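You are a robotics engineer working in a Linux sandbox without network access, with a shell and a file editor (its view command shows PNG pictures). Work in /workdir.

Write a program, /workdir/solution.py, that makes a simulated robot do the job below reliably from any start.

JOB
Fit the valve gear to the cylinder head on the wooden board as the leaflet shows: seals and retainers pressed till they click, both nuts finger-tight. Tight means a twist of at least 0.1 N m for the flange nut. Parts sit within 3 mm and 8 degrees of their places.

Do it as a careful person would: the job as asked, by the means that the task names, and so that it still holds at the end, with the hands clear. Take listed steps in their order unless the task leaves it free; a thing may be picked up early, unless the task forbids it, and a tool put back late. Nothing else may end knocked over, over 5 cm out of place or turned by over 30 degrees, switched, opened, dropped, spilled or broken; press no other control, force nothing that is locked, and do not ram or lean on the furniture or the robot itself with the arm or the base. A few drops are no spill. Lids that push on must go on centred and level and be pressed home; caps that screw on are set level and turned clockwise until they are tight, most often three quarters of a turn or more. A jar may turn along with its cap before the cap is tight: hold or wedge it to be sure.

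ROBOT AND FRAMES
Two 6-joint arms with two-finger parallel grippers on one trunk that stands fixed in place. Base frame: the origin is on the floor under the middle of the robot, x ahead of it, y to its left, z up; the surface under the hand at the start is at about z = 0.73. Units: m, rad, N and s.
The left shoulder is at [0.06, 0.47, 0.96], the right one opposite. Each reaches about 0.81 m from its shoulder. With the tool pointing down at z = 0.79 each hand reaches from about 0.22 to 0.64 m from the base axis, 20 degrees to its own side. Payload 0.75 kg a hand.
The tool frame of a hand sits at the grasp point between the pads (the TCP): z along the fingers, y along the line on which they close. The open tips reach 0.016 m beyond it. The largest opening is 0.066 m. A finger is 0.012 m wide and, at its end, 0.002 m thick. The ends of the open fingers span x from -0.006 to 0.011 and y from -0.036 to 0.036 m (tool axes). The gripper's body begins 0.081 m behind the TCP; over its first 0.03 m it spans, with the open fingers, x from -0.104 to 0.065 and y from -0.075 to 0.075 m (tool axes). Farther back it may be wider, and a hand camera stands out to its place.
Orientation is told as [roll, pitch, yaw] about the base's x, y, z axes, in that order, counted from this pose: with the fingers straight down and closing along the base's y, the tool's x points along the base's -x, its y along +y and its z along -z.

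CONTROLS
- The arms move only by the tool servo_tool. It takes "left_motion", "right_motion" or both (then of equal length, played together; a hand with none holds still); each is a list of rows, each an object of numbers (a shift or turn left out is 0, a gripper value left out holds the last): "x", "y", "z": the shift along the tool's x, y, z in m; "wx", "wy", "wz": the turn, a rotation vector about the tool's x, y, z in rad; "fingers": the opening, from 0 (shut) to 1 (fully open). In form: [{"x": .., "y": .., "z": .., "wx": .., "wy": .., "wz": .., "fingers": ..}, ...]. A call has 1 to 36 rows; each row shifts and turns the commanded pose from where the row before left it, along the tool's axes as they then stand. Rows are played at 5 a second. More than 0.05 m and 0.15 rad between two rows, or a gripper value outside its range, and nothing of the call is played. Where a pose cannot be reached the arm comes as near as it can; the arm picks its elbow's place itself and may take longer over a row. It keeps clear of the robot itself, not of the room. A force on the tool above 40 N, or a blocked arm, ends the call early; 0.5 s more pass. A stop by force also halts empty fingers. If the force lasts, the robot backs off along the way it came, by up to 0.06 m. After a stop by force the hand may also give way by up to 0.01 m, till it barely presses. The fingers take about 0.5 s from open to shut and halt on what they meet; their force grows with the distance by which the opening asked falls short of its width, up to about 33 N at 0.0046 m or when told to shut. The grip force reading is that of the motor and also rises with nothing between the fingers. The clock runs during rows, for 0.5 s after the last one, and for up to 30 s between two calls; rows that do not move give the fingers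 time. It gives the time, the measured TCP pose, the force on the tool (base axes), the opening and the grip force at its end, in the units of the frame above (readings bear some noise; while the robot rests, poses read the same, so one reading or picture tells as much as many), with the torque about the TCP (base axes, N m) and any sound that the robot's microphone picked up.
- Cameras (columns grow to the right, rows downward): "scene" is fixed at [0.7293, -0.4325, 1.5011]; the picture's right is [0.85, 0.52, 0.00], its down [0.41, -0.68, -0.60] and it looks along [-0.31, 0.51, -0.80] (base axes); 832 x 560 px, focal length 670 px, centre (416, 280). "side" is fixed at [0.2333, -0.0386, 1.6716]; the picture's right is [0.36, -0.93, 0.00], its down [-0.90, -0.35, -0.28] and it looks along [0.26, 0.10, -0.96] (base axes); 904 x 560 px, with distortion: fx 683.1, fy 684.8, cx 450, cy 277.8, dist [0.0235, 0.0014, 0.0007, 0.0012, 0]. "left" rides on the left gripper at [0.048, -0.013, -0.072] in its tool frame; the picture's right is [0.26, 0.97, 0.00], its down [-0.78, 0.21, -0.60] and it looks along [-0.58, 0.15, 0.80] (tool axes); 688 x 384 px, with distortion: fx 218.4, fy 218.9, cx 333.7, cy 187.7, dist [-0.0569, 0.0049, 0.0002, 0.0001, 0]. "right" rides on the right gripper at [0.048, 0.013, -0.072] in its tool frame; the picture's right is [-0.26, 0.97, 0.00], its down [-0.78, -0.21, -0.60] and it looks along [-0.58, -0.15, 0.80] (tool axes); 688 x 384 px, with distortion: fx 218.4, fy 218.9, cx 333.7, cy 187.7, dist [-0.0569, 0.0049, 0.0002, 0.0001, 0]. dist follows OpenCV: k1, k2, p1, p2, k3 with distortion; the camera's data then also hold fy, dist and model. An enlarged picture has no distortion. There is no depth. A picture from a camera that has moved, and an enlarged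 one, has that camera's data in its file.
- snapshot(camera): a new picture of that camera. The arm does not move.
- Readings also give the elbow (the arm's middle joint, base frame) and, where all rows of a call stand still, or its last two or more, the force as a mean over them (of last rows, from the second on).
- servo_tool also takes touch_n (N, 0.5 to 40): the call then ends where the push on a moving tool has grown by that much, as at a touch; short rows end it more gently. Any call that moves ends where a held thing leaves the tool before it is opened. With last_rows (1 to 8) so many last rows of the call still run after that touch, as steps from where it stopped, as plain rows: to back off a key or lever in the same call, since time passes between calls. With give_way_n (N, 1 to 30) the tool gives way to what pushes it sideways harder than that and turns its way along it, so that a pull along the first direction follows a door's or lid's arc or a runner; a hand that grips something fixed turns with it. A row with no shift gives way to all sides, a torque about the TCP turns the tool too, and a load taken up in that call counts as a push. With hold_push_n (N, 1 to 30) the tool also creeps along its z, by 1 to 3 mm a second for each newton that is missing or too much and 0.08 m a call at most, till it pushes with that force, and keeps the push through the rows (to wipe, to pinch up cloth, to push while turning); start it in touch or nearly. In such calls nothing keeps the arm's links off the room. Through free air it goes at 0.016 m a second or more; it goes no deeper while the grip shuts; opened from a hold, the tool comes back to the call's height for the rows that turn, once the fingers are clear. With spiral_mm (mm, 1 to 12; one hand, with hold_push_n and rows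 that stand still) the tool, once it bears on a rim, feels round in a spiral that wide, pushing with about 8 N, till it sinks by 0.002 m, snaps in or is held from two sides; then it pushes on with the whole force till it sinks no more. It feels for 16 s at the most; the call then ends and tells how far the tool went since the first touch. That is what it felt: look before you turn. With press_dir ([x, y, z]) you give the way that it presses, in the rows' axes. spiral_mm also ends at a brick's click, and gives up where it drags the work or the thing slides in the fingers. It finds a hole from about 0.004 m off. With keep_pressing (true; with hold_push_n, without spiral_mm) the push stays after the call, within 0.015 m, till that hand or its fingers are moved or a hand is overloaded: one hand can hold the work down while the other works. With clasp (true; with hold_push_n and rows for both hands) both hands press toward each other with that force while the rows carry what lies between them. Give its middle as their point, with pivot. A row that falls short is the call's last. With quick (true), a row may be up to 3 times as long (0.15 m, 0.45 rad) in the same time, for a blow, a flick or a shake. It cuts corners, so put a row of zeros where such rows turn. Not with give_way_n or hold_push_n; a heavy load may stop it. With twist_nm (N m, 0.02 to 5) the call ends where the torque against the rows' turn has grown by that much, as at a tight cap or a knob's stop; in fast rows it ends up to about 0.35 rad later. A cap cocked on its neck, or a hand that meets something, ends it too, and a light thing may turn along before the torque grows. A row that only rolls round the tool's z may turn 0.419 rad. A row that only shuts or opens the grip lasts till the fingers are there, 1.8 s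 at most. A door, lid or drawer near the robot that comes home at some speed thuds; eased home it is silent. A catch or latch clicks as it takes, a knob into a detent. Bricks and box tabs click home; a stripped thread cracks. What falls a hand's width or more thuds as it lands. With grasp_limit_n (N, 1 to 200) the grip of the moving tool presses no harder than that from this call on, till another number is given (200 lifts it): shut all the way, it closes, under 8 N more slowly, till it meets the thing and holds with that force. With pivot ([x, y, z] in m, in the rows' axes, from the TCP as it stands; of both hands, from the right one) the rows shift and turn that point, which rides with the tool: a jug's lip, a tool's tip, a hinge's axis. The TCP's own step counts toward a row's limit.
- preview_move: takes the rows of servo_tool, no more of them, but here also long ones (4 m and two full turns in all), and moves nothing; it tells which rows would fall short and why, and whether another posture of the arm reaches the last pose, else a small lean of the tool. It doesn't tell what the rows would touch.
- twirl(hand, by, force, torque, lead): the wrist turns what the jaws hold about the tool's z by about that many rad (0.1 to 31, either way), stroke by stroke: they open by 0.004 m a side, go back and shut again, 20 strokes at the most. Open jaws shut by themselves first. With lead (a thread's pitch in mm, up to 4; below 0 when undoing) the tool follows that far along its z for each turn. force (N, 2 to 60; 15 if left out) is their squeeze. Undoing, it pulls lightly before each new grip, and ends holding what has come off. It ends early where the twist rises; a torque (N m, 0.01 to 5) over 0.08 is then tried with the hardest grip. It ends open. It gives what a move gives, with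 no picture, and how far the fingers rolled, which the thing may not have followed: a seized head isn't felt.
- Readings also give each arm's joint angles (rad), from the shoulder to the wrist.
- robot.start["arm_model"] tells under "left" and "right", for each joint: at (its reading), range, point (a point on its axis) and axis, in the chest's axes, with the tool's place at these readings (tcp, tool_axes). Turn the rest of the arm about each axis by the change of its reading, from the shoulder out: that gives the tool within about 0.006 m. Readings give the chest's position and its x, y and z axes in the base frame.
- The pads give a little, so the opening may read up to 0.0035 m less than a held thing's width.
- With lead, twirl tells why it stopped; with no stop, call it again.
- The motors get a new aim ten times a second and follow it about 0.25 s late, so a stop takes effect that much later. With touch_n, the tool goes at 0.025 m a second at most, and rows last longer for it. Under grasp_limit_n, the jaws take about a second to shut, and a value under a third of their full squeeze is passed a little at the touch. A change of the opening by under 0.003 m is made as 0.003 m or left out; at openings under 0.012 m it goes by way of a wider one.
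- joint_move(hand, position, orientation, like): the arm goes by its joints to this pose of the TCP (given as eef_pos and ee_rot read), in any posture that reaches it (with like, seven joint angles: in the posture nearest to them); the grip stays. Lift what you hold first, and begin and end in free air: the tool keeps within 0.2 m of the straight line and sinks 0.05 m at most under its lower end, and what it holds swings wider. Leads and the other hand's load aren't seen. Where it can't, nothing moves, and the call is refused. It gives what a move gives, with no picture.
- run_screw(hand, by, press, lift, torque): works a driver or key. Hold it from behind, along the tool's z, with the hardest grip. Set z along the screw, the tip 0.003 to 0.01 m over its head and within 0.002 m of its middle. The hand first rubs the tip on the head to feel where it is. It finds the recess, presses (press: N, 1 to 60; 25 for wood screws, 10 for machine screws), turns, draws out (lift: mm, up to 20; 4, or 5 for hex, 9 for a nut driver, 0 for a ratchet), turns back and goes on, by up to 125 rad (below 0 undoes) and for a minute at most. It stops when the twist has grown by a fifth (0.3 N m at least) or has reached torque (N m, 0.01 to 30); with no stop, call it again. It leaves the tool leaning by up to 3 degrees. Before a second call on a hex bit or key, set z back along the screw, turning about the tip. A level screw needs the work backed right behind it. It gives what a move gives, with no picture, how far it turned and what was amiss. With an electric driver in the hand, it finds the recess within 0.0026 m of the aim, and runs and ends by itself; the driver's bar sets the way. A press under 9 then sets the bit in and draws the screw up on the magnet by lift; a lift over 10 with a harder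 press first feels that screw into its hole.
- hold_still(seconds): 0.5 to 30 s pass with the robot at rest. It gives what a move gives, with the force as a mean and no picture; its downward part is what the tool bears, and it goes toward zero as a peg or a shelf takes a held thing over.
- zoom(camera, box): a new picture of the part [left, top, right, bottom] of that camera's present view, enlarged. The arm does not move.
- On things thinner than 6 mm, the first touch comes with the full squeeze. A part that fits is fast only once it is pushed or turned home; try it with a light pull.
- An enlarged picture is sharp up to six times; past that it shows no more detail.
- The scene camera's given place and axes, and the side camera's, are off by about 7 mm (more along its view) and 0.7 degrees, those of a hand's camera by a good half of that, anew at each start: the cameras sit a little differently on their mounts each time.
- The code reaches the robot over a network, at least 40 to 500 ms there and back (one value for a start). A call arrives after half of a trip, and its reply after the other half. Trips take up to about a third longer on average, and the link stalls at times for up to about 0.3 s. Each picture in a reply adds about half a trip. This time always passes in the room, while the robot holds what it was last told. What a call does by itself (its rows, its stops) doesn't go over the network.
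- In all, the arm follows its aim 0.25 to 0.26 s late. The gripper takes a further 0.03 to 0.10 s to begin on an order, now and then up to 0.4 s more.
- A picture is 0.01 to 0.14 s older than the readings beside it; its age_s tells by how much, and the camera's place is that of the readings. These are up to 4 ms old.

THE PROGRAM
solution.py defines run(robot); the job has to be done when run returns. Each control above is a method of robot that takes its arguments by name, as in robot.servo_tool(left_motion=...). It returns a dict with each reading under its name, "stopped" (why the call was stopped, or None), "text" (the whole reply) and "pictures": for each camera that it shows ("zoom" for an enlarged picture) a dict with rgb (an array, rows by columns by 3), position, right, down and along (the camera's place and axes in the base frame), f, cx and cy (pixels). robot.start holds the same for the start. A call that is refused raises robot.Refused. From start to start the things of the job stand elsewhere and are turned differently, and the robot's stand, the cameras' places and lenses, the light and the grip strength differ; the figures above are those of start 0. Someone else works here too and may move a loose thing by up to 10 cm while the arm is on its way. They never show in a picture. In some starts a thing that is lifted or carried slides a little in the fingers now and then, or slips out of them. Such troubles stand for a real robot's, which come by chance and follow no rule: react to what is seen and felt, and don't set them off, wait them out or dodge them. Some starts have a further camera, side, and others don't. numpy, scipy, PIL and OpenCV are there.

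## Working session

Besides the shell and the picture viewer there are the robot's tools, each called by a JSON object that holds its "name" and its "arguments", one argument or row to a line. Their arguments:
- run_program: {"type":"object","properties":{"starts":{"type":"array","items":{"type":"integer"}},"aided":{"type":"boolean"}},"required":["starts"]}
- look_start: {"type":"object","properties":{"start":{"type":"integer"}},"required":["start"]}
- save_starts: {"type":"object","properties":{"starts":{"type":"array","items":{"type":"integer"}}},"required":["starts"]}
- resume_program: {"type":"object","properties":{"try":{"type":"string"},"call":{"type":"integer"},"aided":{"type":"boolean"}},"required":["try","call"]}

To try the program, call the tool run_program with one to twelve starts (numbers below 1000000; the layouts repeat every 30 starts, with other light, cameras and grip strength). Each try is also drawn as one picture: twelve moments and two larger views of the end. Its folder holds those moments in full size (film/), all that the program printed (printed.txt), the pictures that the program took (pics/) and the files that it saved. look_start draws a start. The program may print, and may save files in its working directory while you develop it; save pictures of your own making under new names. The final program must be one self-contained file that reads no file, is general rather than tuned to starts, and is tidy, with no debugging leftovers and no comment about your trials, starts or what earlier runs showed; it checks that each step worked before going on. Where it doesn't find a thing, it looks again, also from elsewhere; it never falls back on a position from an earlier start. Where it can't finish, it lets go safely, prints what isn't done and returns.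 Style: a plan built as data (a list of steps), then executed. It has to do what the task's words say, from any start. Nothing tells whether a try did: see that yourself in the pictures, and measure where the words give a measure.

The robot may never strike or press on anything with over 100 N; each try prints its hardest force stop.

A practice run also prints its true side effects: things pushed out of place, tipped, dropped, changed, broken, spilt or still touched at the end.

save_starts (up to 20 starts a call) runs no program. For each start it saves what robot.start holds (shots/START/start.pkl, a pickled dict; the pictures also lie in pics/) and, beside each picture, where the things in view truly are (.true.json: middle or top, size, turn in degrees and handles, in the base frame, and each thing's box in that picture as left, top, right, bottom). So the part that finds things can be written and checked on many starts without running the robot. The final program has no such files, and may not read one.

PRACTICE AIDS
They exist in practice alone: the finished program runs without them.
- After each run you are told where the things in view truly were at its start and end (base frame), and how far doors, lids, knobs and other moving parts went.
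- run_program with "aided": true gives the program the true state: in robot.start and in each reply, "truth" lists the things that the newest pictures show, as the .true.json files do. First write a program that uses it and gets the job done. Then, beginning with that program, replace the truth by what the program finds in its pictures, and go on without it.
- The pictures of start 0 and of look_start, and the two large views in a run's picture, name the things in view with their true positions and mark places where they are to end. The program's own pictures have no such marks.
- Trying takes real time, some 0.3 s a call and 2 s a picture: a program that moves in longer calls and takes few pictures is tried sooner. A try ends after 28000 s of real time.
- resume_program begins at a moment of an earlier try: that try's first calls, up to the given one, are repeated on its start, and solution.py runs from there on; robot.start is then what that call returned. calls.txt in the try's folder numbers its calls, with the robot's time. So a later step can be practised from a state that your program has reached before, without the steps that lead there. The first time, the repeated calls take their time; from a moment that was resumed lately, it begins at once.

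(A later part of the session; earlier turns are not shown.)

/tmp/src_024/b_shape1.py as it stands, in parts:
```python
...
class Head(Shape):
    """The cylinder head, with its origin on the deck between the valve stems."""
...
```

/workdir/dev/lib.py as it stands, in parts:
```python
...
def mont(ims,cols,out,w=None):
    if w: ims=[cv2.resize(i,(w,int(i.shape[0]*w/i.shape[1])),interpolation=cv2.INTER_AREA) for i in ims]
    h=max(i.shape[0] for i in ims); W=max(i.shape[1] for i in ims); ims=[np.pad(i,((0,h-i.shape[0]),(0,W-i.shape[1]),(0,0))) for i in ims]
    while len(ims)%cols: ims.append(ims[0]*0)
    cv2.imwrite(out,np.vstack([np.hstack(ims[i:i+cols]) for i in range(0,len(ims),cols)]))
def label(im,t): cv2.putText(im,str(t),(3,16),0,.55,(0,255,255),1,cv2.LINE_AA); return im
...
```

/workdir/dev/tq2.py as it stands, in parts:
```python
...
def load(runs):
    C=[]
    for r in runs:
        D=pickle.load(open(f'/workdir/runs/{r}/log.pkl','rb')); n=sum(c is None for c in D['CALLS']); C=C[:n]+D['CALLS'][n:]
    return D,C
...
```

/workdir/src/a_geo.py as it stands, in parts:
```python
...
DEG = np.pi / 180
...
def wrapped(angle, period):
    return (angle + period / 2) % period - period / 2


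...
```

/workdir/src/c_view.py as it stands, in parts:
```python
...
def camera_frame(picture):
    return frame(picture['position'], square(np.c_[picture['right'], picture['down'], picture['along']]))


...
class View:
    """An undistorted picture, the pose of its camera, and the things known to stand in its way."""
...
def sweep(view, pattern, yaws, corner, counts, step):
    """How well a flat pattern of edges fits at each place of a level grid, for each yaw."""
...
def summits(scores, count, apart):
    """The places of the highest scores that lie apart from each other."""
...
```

```bash
cd /workdir && cat src/d_arm.py; ls shots runs; nproc
```

```text
# ---------------------------------------------------------------- arms

class Link:
    """Passes calls on to the robot and counts the clicks that it hears."""

    def __init__(self, robot):
        self.robot, self.start, self.clicks = robot, robot.start, 0

    def call(self, control, **arguments):
        try:
            reply = getattr(self.robot, control)(**arguments)
        except self.robot.Refused as refusal:
            raise Trouble(f'the robot refused a call: {refusal}') from refusal
        self.clicks += 'snap' in str(reply.get('heard'))
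        return reply

    def zoom(self, camera, pose, point, radius):
        """An enlarged picture of what lies within radius of a point, from a camera at a pose."""
        lens = self.start['pictures'][camera]
        height, width = lens['rgb'].shape[:2]
        local = carry(inverse(pose), point)
        ray = local[:2] / max(local[2], 0.01)
        k1, k2 = lens.get('dist', (0, 0))[:2]
        squared = min(ray @ ray, 4.0)
        centre = np.array([lens['cx'], lens['cy']]) + lens['f'] * ray * (1 + k1 * squared + k2 * squared ** 2)
        half = np.clip(lens['f'] * radius / max(local[2], 0.01) * np.sqrt(1 + squared), height / 12, height / 2)
        half = np.array([half * width / height, half])
        centre = np.clip(centre, half, [width, height] - half)
        box = np.rint(np.r_[centre - half, centre + half]).astype(int).tolist()
        return self.call('zoom', camera=camera, box=box)['pictures']['zoom']


class Arm:
    """One arm: its kinematics, the errors of its readings, and moves that allow for its friction."""
    JOINTS = [0, 1, 3, 4, 5, 6]
    SAG = np.array([0, -12, 1, 0, 0, 0]) * 1e-3
    FRICTION = np.array([2.3, 22, 7, 2.5, 2.5, 2.5]) * 1e-3
    STIFFNESS = np.array([200, 265, 280, 100, 140, 100])
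    DOUBT = np.array([0.05] * 6 + [0.004] * 3 + [0.007] * 3 + [0.02] * 4)

    def __init__(self, link, name):
        self.link, self.name = link, name
        start, model = link.start, link.start['arm_model'][name]
        chest = frame(start['chest position'], square(np.transpose(start['chest axes'])))
        self.home, self.limits = np.array(model['at'])[self.JOINTS], np.array(model['range'])[self.JOINTS]
        self.pivots = carry(chest, np.array(model['point'])[self.JOINTS])
        self.axes = unit(np.array(model['axis'])[self.JOINTS]) @ chest[:3, :3].T
        self.rest = chest @ frame(model['tcp'], square(np.transpose(model['tool_axes'])))
        self.shoulder = self.pivots[1]
        self.mount = inverse(self.rest) @ camera_frame(start['pictures'][name])
        self.errors, self.grip = np.zeros(len(self.DOUBT)), np.eye(4)
        self.load, self.parked = None, False
        self.read(start)
        self.aim, self.way = self.q, np.zeros(6)
        self.command = self.chain(self.q + self.lead(self.q))[0]

    def chain(self, q):
        """The tool's pose as the robot reads it at these joint angles, and its Jacobian."""
        turn, shift, axes, pivots = np.eye(3), np.zeros(3), [], []
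        for axis, pivot, angle in zip(self.axes, self.pivots, q - self.home):
            axes.append(turn @ axis)
            pivots.append(turn @ pivot + shift)
            turn = turn @ rot(axis * angle)
            shift = pivots[-1] - turn @ pivot
        pose = frame(shift, turn) @ self.rest
        return pose, np.c_[np.cross(axes, pose[:3, 3] - pivots), axes].T

    def bent(self, q, errors):
        """The true joint angles: the readings with their offsets and what the weight bends."""
        levers = self.chain(q)[1][2, 1:5] / [0.5, 0.4, 0.2, 0.2]
        return q + errors[:6] + np.r_[0, errors[12:] * levers, 0]

    def camera(self, q, errors=None):
        errors = self.errors if errors is None else errors
        return self.chain(self.bent(q, errors))[0] @ nudged(self.mount, errors[6:12])

    def tool(self, q=None):
        """Where the grasp point truly is."""
        return self.chain(self.bent(self.q if q is None else q, self.errors))[0] @ self.grip

    def solve(self, pose, q):
        for _ in range(40):
            now, jacobian = self.chain(q)
            gap = difference(pose, now)
            if np.abs(gap).max() < 1e-5:
                return q
            step = np.linalg.solve(jacobian.T @ jacobian + 1e-6 * np.eye(6), jacobian.T @ gap)
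            q = np.clip(q + step * min(1, 0.4 / np.abs(step).max()), *self.limits.T)
        return None

    def joints_for(self, pose, seed, margin=0.02):
        """The readings at which the tool truly has this pose; None if it is out of easy reach."""
        true = self.solve(pose @ inverse(self.grip), self.bent(seed, self.errors))
        if true is None:
            return None
        q = true
        for _ in range(3):
            q = q + true - self.bent(q, self.errors)
        inside = (q > self.limits[:, 0] + margin) & (q < self.limits[:, 1] - margin)
        return q if inside.all() else None

    def heading_to(self, point):
        return np.arctan2(point[1] - self.shoulder[1], point[0] - self.shoulder[0])

    def read(self, reply):
        def field(key):
            return np.array(reply[f'{self.name}_{key}'])

        q = field('joint angles')[self.JOINTS]
        pose, jacobian = self.chain(q)
        told = frame(field('eef_pos'), Rotation.from_euler('xyz', field('ee_rot')).as_matrix() @ FINGERS_DOWN)
        weights = np.array([10, 10, 10, 1, 1, 1])
        self.q = q + np.linalg.lstsq(np.vstack([weights[:, None] * jacobian, 1.4 * np.eye(6)]),
                                     np.r_[weights * difference(told, pose), np.zeros(6)], rcond=None)[0]
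        self.width, self.reply = float(field('grip_width')), reply

    def posture(self, pose):
        """The usual posture for a pose, if it keeps the elbow and the wrist bent."""
        q = self.joints_for(pose, np.r_[self.heading_to(pose[:3, 3]), self.home[1:3], 0, 0.9, 0], 0.06)
        return q if q is not None and q[2] > 0.3 and q[4] > 0.12 else None

    def line(self, pose, step=0.02, start=None):
        """Joint angles along the straight line to a pose."""
        q = self.aim if start is None else start
        origin = self.tool(q)
        gap = difference(pose, origin)
        count = int(np.ceil(max(np.linalg.norm(gap[:3]) / step, np.linalg.norm(gap[3:]) / 0.1, 0.1) - 0.01))
        path = []
        for share in np.arange(1, count + 1) / count:
            q = self.joints_for(nudged(origin, gap * share), q)
            if q is None:
                raise Trouble(f'out of the {self.name} arm\'s reach')
            path.append(q)
        return path

    def swing(self, q, start=None):
        """Joint angles along the straight line in joint space."""
        start = self.aim if start is None else start
        far = np.linalg.norm(self.tool(q)[:3, 3] - self.tool(start)[:3, 3])
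        count = int(max(far / 0.025, np.abs(q - start).max() / 0.1)) + 2
        return [start + (q - start) * (0.5 - 0.5 * np.cos(np.pi * (k + 1) / count)) for k in range(count)]

    def arc(self, centre, angle, shift=np.zeros(3)):
        """Joint angles along a turn of the tool about an upright line that shifts meanwhile."""
        count, origin, path = int(np.ceil(abs(angle) / (5 * DEG))) or 1, self.tool(self.aim), [self.aim]
        for share in np.arange(1, count + 1) / count:
            path += self.line(shifted(turned(origin, centre, UP * angle * share), shift * share), start=path[-1])[-1:]
        return path[1:]

    def rows_to(self, command):
        gap = difference(command, self.command)
        count = int(max(np.linalg.norm(gap[:3]) / 0.049, np.linalg.norm(gap[3:]) / 0.145)) + 1
        rows = []
        for _ in range(count):
            step = gap.reshape(2, 3) / count @ self.command[:3, :3]
            rows.append(dict(zip(('x', 'y', 'z', 'wx', 'wy', 'wz'), step.ravel().tolist())))
            self.command = nudged(self.command, gap / count)
        return rows

    def lead(self, q):
        """What each joint must be told beyond q, for the weight and for friction."""
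        load = np.r_[1, abs(self.chain(q)[1][2, 1]) / 0.55, 1, 1, 1, 1]
        return load * (self.SAG + self.FRICTION * self.way)

    def rows(self, path):
        rows = []
        for q in path:
            self.way = np.clip(self.way + (q - self.aim) / 0.002, -1, 1)
            self.aim = q
            rows += self.rows_to(self.chain(q + self.lead(q))[0])
        return rows

    def play(self, rows, **options):
        """Plays rows; tells whether they all ran."""
        self.parked = False
        for first in range(0, len(rows), 36):
            self.read(self.link.call('servo_tool', **{f'{self.name}_motion': rows[first:first + 36]}, **options))
            if self.reply['stopped']:
                self.aim, self.way, self.command = self.q, np.zeros(6), self.chain(self.q)[0]
                return False
        return True

    def follow(self, rows):
        if not self.play(rows):
            raise Trouble(f'the {self.name} arm was stopped: {self.reply["stopped"]}')

    def settle(self, gain=1.0):
        """Takes the place where the arm has come to rest in free air for its aim."""
        implied = self.chain(self.q + self.lead(self.q))[0]
        self.command = nudged(self.command, difference(implied, self.command) * ([gain] * 3 + [0.4 * gain] * 3))
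        told = self.solve(self.command, self.q)
        self.aim = self.q if told is None else told - self.lead(self.q)

    def move(self, path, opening=None, gain=1.0):
        """A move through free air."""
        rows = self.rows(path) + [STILL]
        if opening is not None:
            rows[0]['fingers'] = finger_order(opening)
        self.follow(rows)
        self.settle(gain)

    def set_fingers(self, opening):
        self.play([{'fingers': finger_order(opening)}, STILL])
        self.settle()

    def place(self, point):
        """Where a point of the tool is."""
        return carry(self.tool(), point)

    def lag(self, point):
        """How far a point of the tool stays above where it is aimed."""
        return (self.place(point) - carry(self.tool(self.aim), point))[2]

    def jacobian(self, point):
        """How a point of the tool shifts with each joint."""
        pose, jacobian = self.chain(self.bent(self.q, self.errors))
        return jacobian[:3] + np.cross(jacobian[3:].T, carry(pose @ self.grip, point) - pose[:3, 3]).T

    def hover(self, goal, point, tolerance, slant=np.zeros(3)):
        """Comes down to a pose, the same way each time, till the readings say that it is there."""
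        aside = np.cross(UP, unit(goal[:3, 3] - self.shoulder)) * 0.002
        for attempt in range(7):
            miss = self.place(point) - carry(goal, point)
            note('  hover', miss * 1e3)
            if np.hypot(*(miss - slant * miss[2])[:2]) < tolerance * (1 + 0.1 * attempt) and abs(miss[2]) < 0.002:
                break
            path = self.line(shifted(goal, (UP + slant) * 0.012 + aside), 0.008)
            self.move(path + self.line(goal, 0.004, path[-1]), gain=0.6 if attempt else 0.9)
        self.settle()

    def lower(self, point, place, slack, slant=np.zeros(3), sway=0.0):
        """Takes a point of the tool down to a place in short steps, swaying where it sticks. Tells whether it got there."""
        free, stuck, least = [0, 4], False, self.lag(point)
        while (miss := self.place(point) - place)[2] > 0.0007:
            if self.lag(point) - least > slack:
                return False
            drop = 0.0015 if stuck else max(miss[2] / np.ceil(miss[2] / 0.0035), 0.0015)
            q = self.line(shifted(self.tool(self.aim), -(UP + slant) * drop))[-1]
            rates = self.jacobian(point)
            q[free] -= 0.3 * np.linalg.solve(rates[:2, free], np.clip((miss - slant * miss[2])[:2], -0.002, 0.002))
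            swing = np.eye(6)[0] * sway / np.linalg.norm(rates[:, 0])
            self.follow(self.rows([q + side * swing for side in ((1, 1, -1, -1, 0) if stuck and sway else (0,))]))
            progress = miss[2] - (self.place(point) - place)[2]
            stuck = progress < 0.35 * drop
            if progress > 0.6 * drop:
                least = min(self.lag(point), least + 0.3 * drop)
        return True

    def press(self, force, point):
        """Bears straight down with a point of the tool, each joint taking its share."""
        self.aim, self.way = self.q, np.array([0, 1, 0, 0, 0, 0])
        target = self.chain(self.q + self.lead(self.q) - force * self.jacobian(point)[2] / self.STIFFNESS)[0]
        middle = nudged(self.command, difference(target, self.command) / 2)
        return self.play(self.rows_to(middle) + self.rows_to(target) + [STILL] * 2)

    def twist(self):
        """The torque on the tool about the vertical."""
        return self.reply[f'{self.name}_ft_torque'][2]

    def look(self, point, radius):
        """An enlarged picture from the hand's camera of what lies within radius of a point."""
        picture = self.link.zoom(self.name, self.camera(self.q), point, radius)
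        q = self.solve(camera_frame(picture) @ inverse(self.mount), self.q)
        self.q = self.q if q is None else q
        return View(picture, self.camera(self.q))


def finger_order(opening):
    return float(np.clip((opening - 0.0007) / 0.0652, 0, 1))


runs:
003_start0
004_start1
005_start0
006_start0
007_start1
007_start12
007_start24
008_start1
008_start2
009_start1
010_start1
010_start2
011_start1
012_start12
012_start5
013_start12
014_start12
015_start12
016_start12
017_start12
018_start12
019_start12
020_start12
021_start12
022_start12
023_start12
024_start0
024_start1
024_start2
024_start3
025_start10
025_start11
025_start13
025_start4
025_start6
025_start7
025_start8
025_start9
026_start13

shots:
0
1
10
11
12
13
14
15
16
17
18
19
2
20
21
22
23
24
25
26
27
28
29
3
4
5
6
7
8
9
2
```

```bash
cd /workdir && ls shots/13 shots/13/pics runs/025_start13 runs/025_start13/pics | head -60; head -40 runs/025_start13/notes.txt; cat dev/lib.py; for s in $(seq 0 29); do echo -n "$s:$(ls shots/$s/pics | grep -c side.png) "; done
```

```text
runs/025_start13:
calls.txt
film
film.png
log.pkl
notes.txt
pics
printed.txt
solution.py

runs/025_start13/pics:
000_left.json
000_left.png
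000_right.json
000_right.png
000_scene.json
000_scene.png
000_side.json
000_side.png
004_zoom.json
004_zoom.png
005_zoom.json
005_zoom.png
006_zoom.json
006_zoom.png
007_zoom.json
007_zoom.png
008_zoom.json
008_zoom.png
009_zoom.json
009_zoom.png
010_zoom.json
010_zoom.png
012_zoom.json
012_zoom.png
013_zoom.json
013_zoom.png
014_zoom.json
014_zoom.png
017_zoom.json
017_zoom.png
019_zoom.json
019_zoom.png
022_zoom.json
022_zoom.png
025_zoom.json
025_zoom.png
027_zoom.json
027_zoom.png
030_zoom.json
030_zoom.png
033_zoom.json
033_zoom.png
036_zoom.json
036_zoom.png
039_zoom.json
039_zoom.png
043_zoom.json
043_zoom.png
045_zoom.json
   0 MARK 0 find the cylinder head
   4 search 0.12
   5 search 0.12
   6 search 0.14
   7 search 0.09
   9 search 0.29
  10 search 0.11
  11 search 0.17
  12 search 0.38
  14 cal 0 0.53 0.0
  16 cal 0 0.54 0.6
  18 cal 0 0.56 0.7
  20 cal 0 0.54 1.4
  22 cal 0 0.54 1.5
  24 cal 0 0.53 1.5
  26 cal 0 0.57 1.7
  28 cal 0 0.51 2.1
  30 cal 0 0.52 2.0
  33 cal 1 0.54 2.0
  35 cal 1 0.52 2.0
  37 cal 1 0.53 2.0
  39 cal 1 0.56 2.0
  41 cal 1 0.54 1.9
  43 cal 1 0.54 1.9
  45 cal 1 0.52 1.9
  47 cal 1 0.53 2.0
  48 MARK 1 measure the left fingers
  51 fingers 0.7 [ 1.   0.2  1.3 -0.8 -1.2 -2.6]
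  53 fingers 0.7 [ 1.   0.2  1.4 -0.6 -3.1 -1.6]
  53 MARK 2 measure the right fingers
  58 fingers 0.69 [ 0.  -0.7  1.7  0.8 -1.6 -1.9]
  60 fingers 0.69 [ 0.1 -0.7  1.5  0.2 -2.3 -1.2]
  60 MARK 3 fit spring seat 1 of 2
  70 parts [('spat', 485, -92, 747, 0.52), ('stal', 482, 181, 739, 0.41), ('stal', 485, -139, 739, 0.34), ('inng', 542, -91, 739, 0.52), ('inng', 539, 134, 739, 0.56), ('oung', 539, 187, 739, 0.58), ('oung', 542, -144, 739, 0.57), ('reer', 603, -87, 739, 0.72), ('reer', 600, 131, 739, 0.7), ('roer', 601, -161, 739, 0.89), ('flut', 481, 226, 739, 0.54), ('flut', 486, -184, 739, 0.46)]
  84 parts [('spat', 484, -92, 747, 0.6), ('spat', 482, 132, 747, 0.52), ('stal', 481, 181, 739, 0.77), ('stal', 486, -139, 739, 0.79), ('inng', 542, -91, 739, 0.64), ('inng', 539, 134, 739, 0.64), ('oung', 539, 187, 739, 0.66), ('oung', 540, -143, 739, 0.72), ('reer', 603, -87, 739, 0.8), ('reer', 600, 131, 739, 0.79), ('roer', 601, -161, 739, 0.97), ('flut', 481, 227, 739, 0.83), ('flut', 485, -184, 739, 0.8)]
  84 choose spring seat (24.0, 0.0) [(2.6, 'l', 25), (3.2, 'l', 30), (3.7, 'r', 30)]
  88 see 0.63 8 [ 0.5 -0.2 -0.4 -0.8 -0.5  0.1]
  88   hover [-5.3  3.3 15. ]
  89   hover [ 1.2  1.4 -1.2]
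  90   hover [ 0.3 -0.2  1. ]
import glob,pickle,time,json,sys,os
exec(''.join(open(f).read() for f in sorted(glob.glob('/workdir/src/[a-z]_*.py'))))
np.set_printoptions(precision=4,suppress=True,linewidth=200)
def draw(v,P,scale=1,im=None,col=(0,0,255),g=1.):
    if im is None: im=cv2.resize((255*(v.image[...,::-1]/255)**g).astype(np.uint8),None,fx=scale,fy=scale,interpolation=cv2.INTER_CUBIC)
    for u in (v.project(P)+.5)*scale-.5:
        if np.abs(u).max()<5000: cv2.circle(im,(int(round(u[0]*8)),int(round(u[1]*8))),7,col,-1,cv2.LINE_AA,3)
    return im
def mont(ims,cols,out,w=None):
    if w: ims=[cv2.resize(i,(w,int(i.shape[0]*w/i.shape[1])),interpolation=cv2.INTER_AREA) for i in ims]
    h=max(i.shape[0] for i in ims); W=max(i.shape[1] for i in ims); ims=[np.pad(i,((0,h-i.shape[0]),(0,W-i.shape[1]),(0,0))) for i in ims]
    while len(ims)%cols: ims.append(ims[0]*0)
    cv2.imwrite(out,np.vstack([np.hstack(ims[i:i+cols]) for i in range(0,len(ims),cols)]))
def label(im,t): cv2.putText(im,str(t),(3,16),0,.55,(0,255,255),1,cv2.LINE_AA); return im
def note(*a): print(*a)
def keep(*a,**k): pass
def unpack(x): return Fingers(x[1]) if x[0]=='F' else Head() if x[0]=='H' else KINDS[x[1]].shape
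def mkview(l): return View(dict(l['pic'],rgb=cv2.imdecode(l['pic']['jpg'],1)) if 'jpg' in l['pic'] else l['pic'],l['pose'],[(unpack(s),p) for s,p in l.get('screens',[])])
0:1 1:1 2:1 3:1 4:1 5:1 6:1 7:1 8:1 9:1 10:1 11:1 12:1 13:1 14:1 15:1 16:1 17:1 18:1 19:1 20:1 21:1 22:1 23:1 24:1 25:1 26:1 27:1 28:1 29:1 
```

```bash
cd /workdir && tail -50 runs/026_start13/notes.txt | cut -c1-200; grep -h search runs/025_*/notes.txt runs/024_*/notes.txt | tr '\n' ';'
```

```text
1276 search 0.11
1277 search 0.17
1279 search 0.21
1280 search 0.17
1281 search 0.08
1282 search 0.12
1284 search 0.18
1285 search 0.16
1286 search 0.2
1287 search 0.13
1287 TROUBLE the cylinder head was not found
1289 refind 0.26 [ -1.4  16.    2.5   1.8 -44.4  -5.5]
1293 refind 0.24 [ -1.9  13.9   1.7  45.9 -51.3   1.9]
1297 search 0.14
1298 search 0.09
1299 search 0.18
1300 search 0.1
1302 search 0.23
1303 search 0.2
1304 search 0.17
1305 search 0.11
1307 search 0.21
1308 search 0.15
1309 search 0.08
1310 search 0.11
1312 search 0.21
1313 search 0.16
1314 search 0.17
1315 search 0.14
1315 TROUBLE the cylinder head was not found
1317 refind 0.25 [ -1.8  17.    2.6 -27.5  -4.2 -21.3]
1321 refind 0.24 [ -1.9  13.4   2.   40.1 -56.3  -7. ]
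1325 search 0.13
1326 search 0.16
1327 search 0.13
1328 search 0.1
1330 search 0.22
1331 search 0.21
1332 search 0.1
1333 search 0.17
1335 search 0.21
1336 search 0.16
1337 search 0.17
1338 search 0.08
1340 search 0.21
1341 search 0.16
1342 search 0.17
1343 search 0.15
1343 TROUBLE the cylinder head was not found
1343 GAVE UP
   4 search 0.13;   5 search 0.53;   4 search 0.68;   4 search 0.12;   5 search 0.12;   6 search 0.14;   7 search 0.09;   9 search 0.29;  10 search 0.11;  11 search 0.17;  12 search 0.38;   4 search 0.15;   5 search 0.69;   4 search 0.13;   5 search 0.13;   6 search 0.12;   7 search 0.11;   9 search 0.7;   4 search 0.7;   4 search 0.68;   4 search 0.69;
```

```bash
cd /workdir && ls shots/13 shots/13/pics; cat shots/13/pics/*scene.true.json | head -40; cd dev; cat > t40.py <<'E'
from lib import *
ims=[]
for n in ('004','005','009','012'):
    ims.append(label(cv2.imread(f'/workdir/runs/025_start13/pics/{n}_zoom.png'),n))
ims=[label(cv2.imread('/workdir/runs/025_start13/pics/000_scene.png'),'scene'),label(cv2.imread('/workdir/runs/025_start13/pics/000_side.png'),'side')]+ims
mont(ims,2,'/workdir/v/a.png',760)
E
python3 t40.py; head -20 ../runs/025_start13/calls.txt | cut -c1-200
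```

```text
shots/13:
pics
start.pkl

shots/13/pics:
000_left.json
000_left.png
000_left.true.json
000_right.json
000_right.png
000_right.true.json
000_scene.json
000_scene.png
000_scene.true.json
000_side.json
000_side.png
000_side.true.json
{"time_s": 0.0, "things": [{"name": "spring seat", "centre": [0.479, 0.127, 0.752], "size": [0.028, 0.026, 0.005], "yaw": -90.0, "tilt": 0, "foot_top_z": [0.75, 0.755], "box": [364, 424, 390, 442]}, {"name": "inner valve spring", "centre": [0.536, 0.127, 0.759], "size": [0.019, 0.018, 0.034], "yaw": -90.0, "tilt": 0, "foot_top_z": [0.742, 0.776], "box": [323, 392, 341, 426]}, {"name": "outer valve spring", "centre": [0.536, 0.18, 0.759], "size": [0.027, 0.026, 0.034], "yaw": -90.0, "tilt": 0, "foot_top_z": [0.742, 0.776], "box": [288, 420, 317, 459]}, {"name": "spring seat", "centre": [0.479, -0.097, 0.752], "size": [0.028, 0.026, 0.005], "yaw": -90.0, "tilt": 0, "foot_top_z": [0.75, 0.755], "box": [458, 321, 480, 333]}, {"name": "inner valve spring", "centre": [0.536, -0.097, 0.759], "size": [0.019, 0.018, 0.034], "yaw": -90.0, "tilt": 0, "foot_top_z": [0.742, 0.776], "box": [423, 296, 437, 320]}, {"name": "outer valve spring", "centre": [0.536, -0.15, 0.759], "size": [0.027, 0.026, 0.034], "yaw": -90.0, "tilt": 0, "foot_top_z": [0.742, 0.776], "box": [438, 276, 458, 305]}, {"name": "rocker carrier", "centre": [0.595, -0.168, 0.751], "size": [0.084, 0.059, 0.018], "yaw": -90.0, "tilt": 0, "foot_top_z": [0.742, 0.76], "box": [399, 260, 436, 300]}, {"name": "stem seal", "centre": [0.479, 0.175, 0.748], "size": [0.013, 0.012, 0.012], "yaw": -90.0, "tilt": 0, "foot_top_z": [0.742, 0.754], "box": [346, 455, 359, 472]}, {"name": "spring retainer", "centre": [0.597, 0.123, 0.748], "size": [0.027, 0.026, 0.012], "yaw": -90.0, "tilt": 0, "foot_top_z":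 [0.742, 0.753], "box": [277, 386, 302, 405]}, {"name": "flange nut", "centre": [0.479, 0.22, 0.748], "size": [0.018, 0.017, 0.012], "yaw": -90.0, "tilt": 0, "foot_top_z": [0.742, 0.754], "box": [318, 482, 337, 505]}, {"name": "stem seal", "centre": [0.479, -0.145, 0.748], "size": [0.013, 0.012, 0.012], "yaw": -90.0, "tilt": 0, "foot_top_z": [0.742, 0.754], "box": [479, 305, 489, 317]}, {"name": "spring retainer", "centre": [0.597, -0.093, 0.748], "size": [0.027, 0.026, 0.012], "yaw": -90.0, "tilt": 0, "foot_top_z": [0.742, 0.753]}, {"name": "flange nut", "centre": [0.479, -0.19, 0.748], "size": [0.018, 0.017, 0.012], "yaw": -90.0, "tilt": 0, "foot_top_z": [0.742, 0.754], "box": [491, 288, 504, 302]}, {"name": "lapped cylinder head", "centre": [0.54, 0.016, 0.806], "size": [0.146, 0.143, 0.128], "yaw": -90.0, "tilt": 0, "foot_top_z": [0.742, 0.87], "box": [320, 261, 445, 409]}, {"name": "parts board", "centre": [0.539, 0.015, 0.742], "size": [0.45, 0.18, 0.025], "yaw": -90.0, "tilt": 0, "foot_top_z": [0.73, 0.755], "box": [197, 267, 523, 531]}, {"name": "float bowl", "centre": [0.482, -0.27, 0.752], "size": [0.054, 0.054, 0.044], "yaw": -90.0, "tilt": 0, "foot_top_z": [0.73, 0.774], "box": [499, 246, 538, 289]}]}1 3.3 s servo_tool
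2 6.5 s servo_tool
3 6.8 s zoom
4 8.2 s zoom
5 8.9 s zoom
6 9.5 s zoom
7 10.1 s zoom
8 10.6 s zoom
9 11.9 s zoom
10 12.5 s zoom
11 13.2 s zoom
12 13.8 s zoom
13 18.1 s servo_tool
14 18.4 s zoom
15 21.9 s servo_tool
16 22.2 s zoom
17 26.8 s servo_tool
18 27.1 s zoom
19 33.9 s servo_tool
20 34.2 s zoom
```

View /workdir/v/a.png

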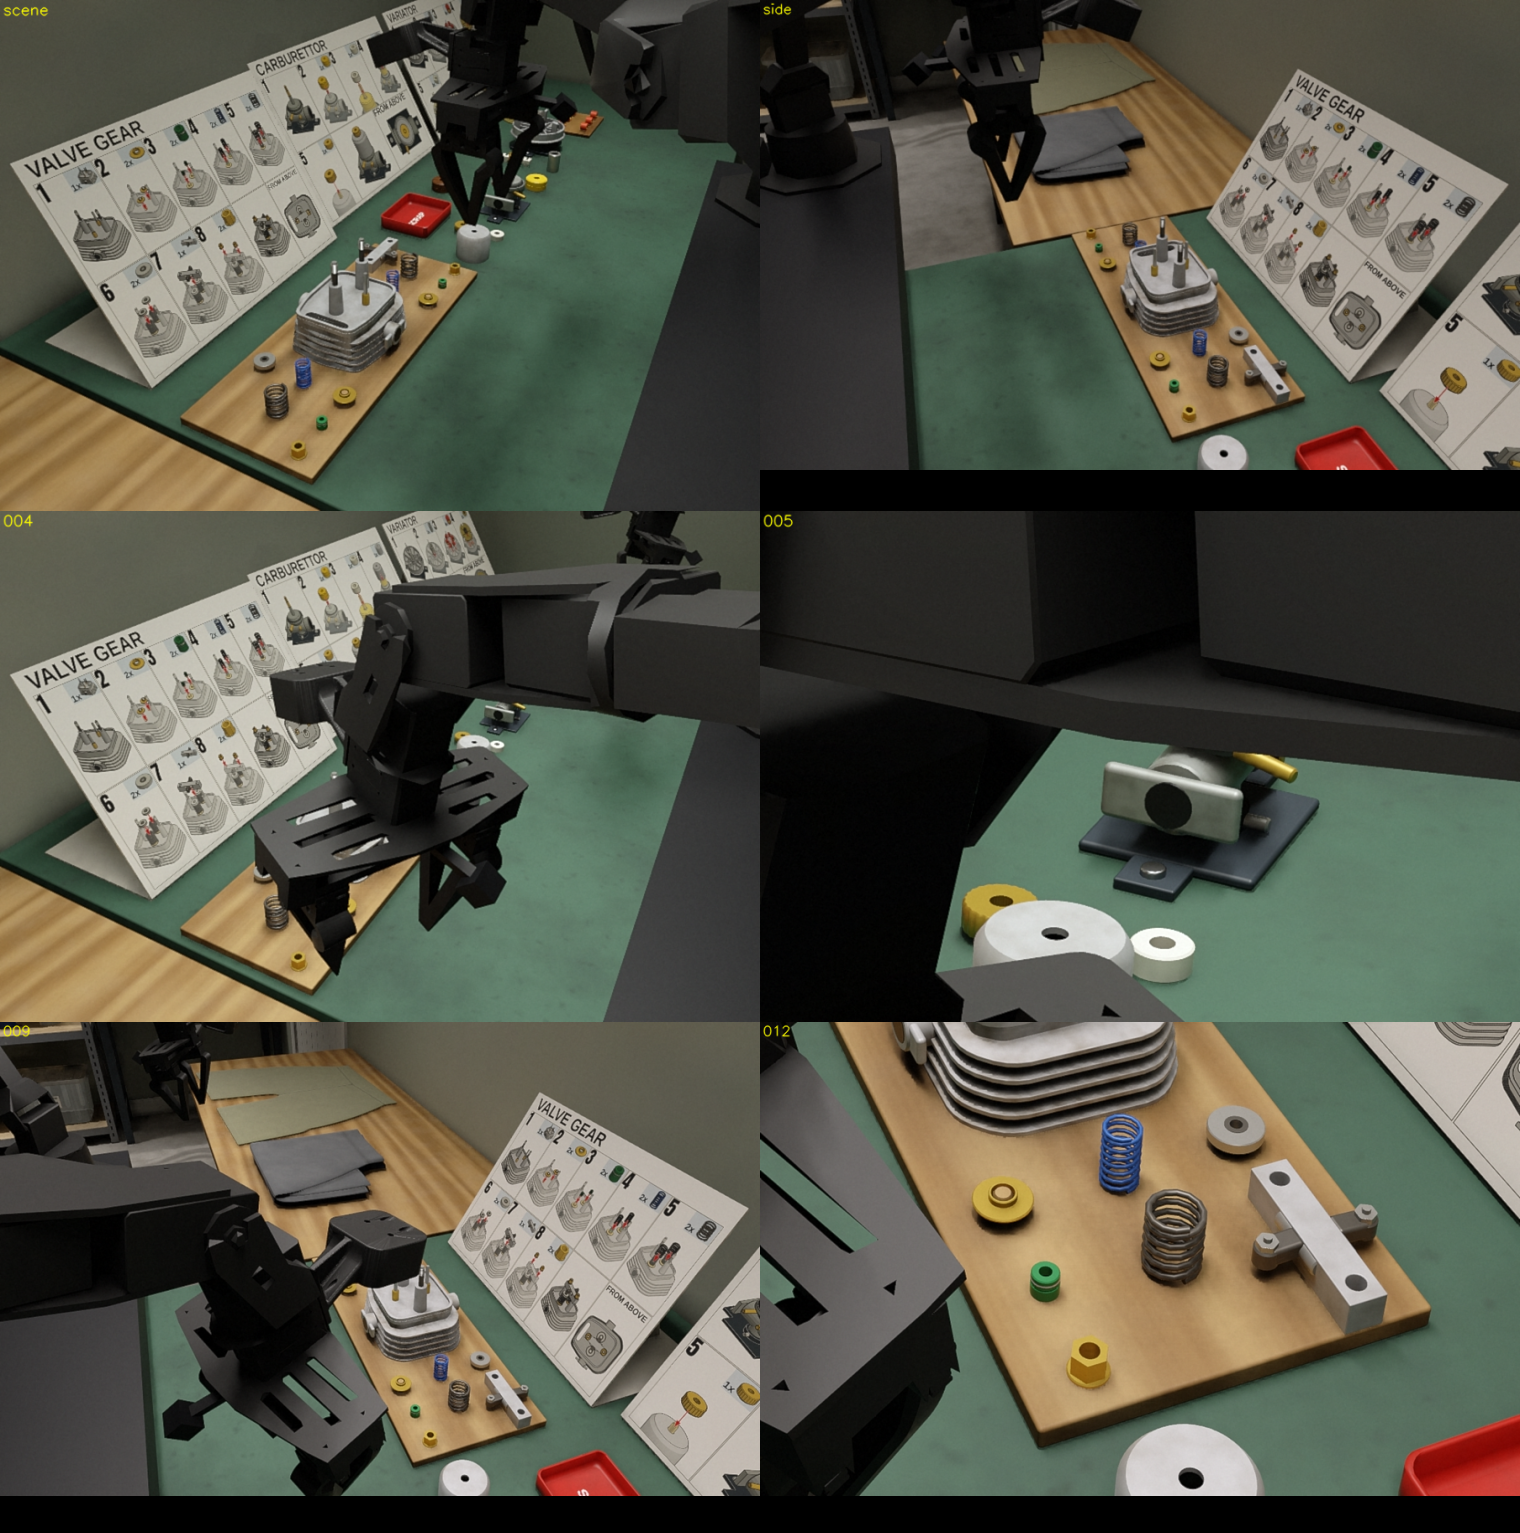

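```bash
cd /workdir && for r in runs/024_* runs/025_*; do echo $r; grep " parts " $r/notes.txt | tail -1 | sed -e "s/[(']//g" -e 's/, 7[0-9][0-9], [01]\.[0-9]*),/;/g' | cut -c1-260; grep TROUBLE $r/notes.txt | head -5; done
```

```text
runs/024_start0
  80 parts [rier, 0.78),  nut, 0.68), iner, 0.66), seal, 0.62), iner, 0.62), seal, 0.58),  nut, 0.58), seat, 0.57), ring, 0.51), seat, 0.51), ring, 0.46), ring, 0.45), ring, 0.41)]
runs/024_start1
  67 parts [rier, 0.82), iner, 0.65), iner, 0.63),  nut, 0.59), seal, 0.56), seat, 0.56), ring, 0.49),  nut, 0.47), ring, 0.46), ring, 0.44), seal, 0.43), ring, 0.43), seat, 0.43)]
 106 TROUBLE the spring seat is not seen in its place
runs/024_start2
  78 parts [rier, 0.81), iner, 0.67),  nut, 0.64), iner, 0.63), seal, 0.63),  nut, 0.61), seal, 0.57), ring, 0.56), seat, 0.49), ring, 0.46), ring, 0.44), ring, 0.43)]
 123 TROUBLE no spring seat was found within reach
runs/024_start3
  66 parts [rier, 0.84), iner, 0.72), iner, 0.64), seat, 0.6), seal, 0.56),  nut, 0.54), ring, 0.52), seat, 0.5), ring, 0.5), ring, 0.5), seal, 0.49), ring, 0.48),  nut, 0.43)]
 109 TROUBLE the spring seat is not seen in its place
runs/025_start10
  77 parts [spat, 488, -101; spat, 489, 124; stal, 490, 171; stal, 488, -148; inng, 547, 123; inng, 545, -101; oung, 545, 175; oung, 545, -154; reer, 607, 118; reer, 606, -98; roer, 603, -173; flut, 490, 216; flut, 487, -194, 740, 0.77)]
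runs/025_start11
  76 parts [spat, 477, -95; spat, 476, 129; stal, 477, 177; stal, 477, -143; inng, 534, -94; inng, 534, 130; oung, 534, 182; oung, 534, -148; reer, 595, 126; reer, 595, -91; roer, 593, -166; flut, 477, -187; flut, 477, 222, 740, 0.84)]
runs/025_start13
 736 parts [roer, 599, -165, 739, np.float640.8))]
 715 TROUBLE the right arm was stopped: stopped in row 6 (right hand): the held thing left the tool; the commanded pose is now the measured one
 836 TROUBLE the rocker carrier does not go down its post
 850 TROUBLE out of the right arm's reach
 854 TROUBLE out of the right arm's reach
 858 TROUBLE out of the right arm's reach
runs/025_start4
  77 parts [spat, 485, 125; spat, 484, -98; stal, 484, -146; stal, 487, 173; inng, 543, 124; inng, 541, -100; oung, 540, -153; oung, 543, 178; reer, 604, 120; reer, 602, -96; roer, 599, -171; flut, 484, -192; flut, 486, 218, 738, 0.85)]
runs/025_start6
  81 parts [spat, 479, 132; spat, 482, -92; stal, 478, 180; stal, 483, -140; inng, 539, -91; inng, 537, 133; oung, 539, -144; oung, 535, 186; reer, 598, 130; reer, 600, -87; roer, 599, -162; flut, 478, 225; flut, 483, -185, 742, 0.78)]
 985 TROUBLE the head is not where it was
runs/025_start7
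  76 parts [spat, 472, 127; spat, 472, -97; stal, 473, -143; stal, 473, 174; inng, 529, 126; inng, 530, -97; oung, 529, 181; oung, 529, -150; reer, 591, -93; reer, 591, 122; roer, 588, -168; flut, 472, 220; flut, 472, -190, 742, 0.8)]
runs/025_start8
 452 parts [oung, 533, -158, 742, np.float640.49))]
 435 TROUBLE the right arm was stopped: stopped in row 6 (right hand): the held thing left the tool; the commanded pose is now the measured one
runs/025_start9
  62 parts [spat, 481, -97; spat, 481, 129; stal, 481, -144; stal, 481, 176; inng, 538, -96; inng, 539, 128; oung, 538, -149; oung, 538, 182; reer, 599, -93; reer, 600, 124; roer, 597, -166; flut, 482, 222; flut, 482, -189, 740, 0.47)]
```

```bash
cd /workdir && cat > dev/t41.py <<'E'
import json,glob,numpy as np
for s in range(30):
    T={}
    for f in glob.glob(f'/workdir/shots/{s}/pics/*.true.json'):
        for t in json.load(open(f))['things']: T[(t['name'],tuple(np.round(t['centre'],2)))]=t
    h=[t for t in T.values() if 'head' in t['name']][0]; c=[t for t in T.values() if 'carrier' in t['name']]
    print(s,h['centre'],h['yaw'],c[0]['centre'] if c else None,end=' | ' if s%2==0 else '\n')
E
python3 dev/t41.py
```

```text
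0 [0.541, 0.016, 0.806] -90.0 [0.595, -0.168, 0.751] | 1 [0.541, 0.016, 0.806] -90.0 [0.595, -0.168, 0.751]
2 [0.541, 0.016, 0.806] -90.0 [0.595, -0.168, 0.751] | 3 [0.541, 0.016, 0.806] -90.0 [0.595, -0.168, 0.751]Traceback (most recent call last):
  File "/workdir/dev/t41.py", line 6, in <module>
    h=[t for t in T.values() if 'head' in t['name']][0]; c=[t for t in T.values() if 'carrier' in t['name']]
      ~~~~~~~~~~~~~~~~~~~~~~~~~~~~~~~~~~~~~~~~~~~~~~^^^
IndexError: list index out of range
```

```bash
cd /workdir/dev && cat > t42.py <<'E'
from lib import *
head=Head()
def und(p):
    if 'dist' not in p: return p
    K=np.array([[p['f'],0,p['cx']-.5],[0,p.get('fy',p['f']),p['cy']-.5],[0,0,1]]); K2=K.copy(); K2[1,1]=p['f']
    return dict(p,rgb=cv2.undistort(p['rgb'],K,np.array(p['dist'],float),None,K2))
for s in range(30):
    st=pickle.load(open(f'/workdir/shots/{s}/start.pkl','rb')); out=[]
    for name in ('scene','side','left','right'):
        p=und(st['pictures'][name]); v=View(p,camera_frame(p)); o=''
        for step in (0.0015,0.003):
            corner=np.array([0.25,-0.45,0.798]); counts=(int(.51/step),int(.9/step)); yaws=np.arange(0,360,8)*DEG
            sc=sweep(v,head.flat,yaws,corner,counts,step); r='-'
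            for k,(i,j) in enumerate(summits(sc.max(0),4,int(.03/step))):
                pl=corner+[i*step,j*step,0]; y=wrapped(yaws[sc[:,i,j].argmax()],2*np.pi)/DEG
                if np.hypot(pl[0]-.539,pl[1]-.015)<.06: r=f'{k}:{y:.0f}'; break
            o+=f'{r:7s}'
        out.append(o)
    print(s,' | '.join(out))
E
python3 t42.py
```

```text
0 0:0    0:0     | 0:0    0:0     | -      -       | -      -      
1 0:0    1:0     | 0:0    0:0     | 0:0    0:0     | -      -      
2 0:0    0:0     | 0:0    0:0     | 0:80   0:80    | -      -      
3 0:0    1:0     | 0:0    1:0     | 0:0    0:0     | -      -      
4 1:0    1:0     | 0:0    0:0     | 0:0    0:0     | -      -      
5 0:0    2:0     | 1:0    1:0     | 2:8    -       | -      -      
6 0:0    1:0     | 0:0    0:0     | 0:0    0:0     | -      -      
7 0:0    1:0     | 2:0    -       | 0:80   0:80    | -      -      
8 0:0    2:0     | 0:0    0:0     | 0:0    0:0     | -      -      
9 0:0    1:0     | 0:0    0:-176  | 0:8    0:8     | -      -      
10 0:0    1:0     | 0:0    0:0     | 0:0    0:0     | -      -      
11 0:0    0:0     | 0:0    2:0     | -      -       | -      -      
12 1:0    1:0     | 0:0    1:0     | 1:0    2:0     | -      -      
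13 0:0    1:0     | 0:0    0:176   | 0:0    2:8     | -      -      
14 0:0    2:0     | 0:0    0:0     | 0:0    0:80    | -      -      
15 0:0    1:0     | 0:0    0:0     | -      -       | -      -      
16 0:0    2:0     | 0:0    0:0     | 0:0    0:0     | -      -      
17 0:0    0:0     | 0:0    1:0     | 0:0    0:0     | -      -      
18 0:0    0:0     | 0:0    2:0     | -      -       | -      -      
19 0:0    0:0     | 2:0    2:0     | 2:0    3:88    | -      -      
20 1:0    1:0     | 0:0    0:0     | 0:0    0:88    | -      -      
21 0:0    1:0     | 0:0    0:0     | 0:80   0:80    | -      -      
22 0:0    1:0     | 0:0    0:0     | -      -       | -      -      
23 0:0    1:0     | 0:0    0:0     | 2:0    -       | -      -      
24 0:0    0:0     | 0:0    2:0     | 0:0    3:80    | -      -      
25 0:0    0:0     | 0:0    0:0     | 0:0    0:0     | -      -      
26 0:0    2:0     | 0:0    0:0     | -      -       | -      -      
27 0:0    0:0     | 0:0    0:0     | -      -       | -      -      
28 0:0    2:0     | 1:0    1:0     | -      -       | -      -      
29 0:0    1:0     | 0:0    0:0     | 0:0    0:0     | -      -      
```

```bash
cd /workdir && grep -H refind runs/025_start{6,8}/notes.txt runs/024*/notes.txt | cut -c1-140; grep refind runs/025_start13/notes.txt | head -5; for r in runs/025_start{4,6,7,9}; do grep " head " $r/notes.txt | awk '{print $3}' | sort -n | awk '{a[NR]=$1} END{print a[1],a[2],a[3],a[int(NR*.1)],a[int(NR/2)],a[NR]}'; grep " cal " $r/notes.txt | awk '{printf "%s ",$4} END{print ""}'; done; sed -n '/ 1180/,/ 1200/p' runs/026_start13/notes.txt | cut -c1-160 | head -30
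```

```text
runs/025_start6/notes.txt: 989 refind 0.54 [ -8.1  -0.9   0.3   1.1  -0.3 -99.4]
runs/025_start8/notes.txt: 442 refind 0.68 [-0.5  0.1  0.3  1.3  1.6  1.9]
 722 refind 0.24 [ -4.4  19.9   7.3 -21.8   2.   -3.4]
 726 refind 0.48 [-0.3 -0.2 -0.5  0.7  0.   1.2]
0.49 0.5 0.52 0.6 0.66 0.75
0.68 0.67 0.69 0.68 0.67 0.68 0.7 0.65 0.67 0.73 0.7 0.73 0.72 0.72 0.72 0.71 0.71 
the 0.34 0.49 0.56 0.64 0.73
0.69 0.69 0.71 0.7 0.7 0.7 0.72 0.68 0.69 0.68 0.66 0.68 0.68 0.68 0.68 0.67 0.66 
0.54 0.56 0.56 0.58 0.65 0.73
0.69 0.7 0.72 0.7 0.69 0.7 0.73 0.67 0.69 0.7 0.69 0.7 0.7 0.71 0.7 0.68 0.7 
0.57 0.58 0.59 0.61 0.64 0.73
0.64 0.65 0.67 0.63 0.64 0.65 0.67 0.63 0.65 0.71 0.7 0.72 0.71 0.72 0.71 0.68 0.7 
```

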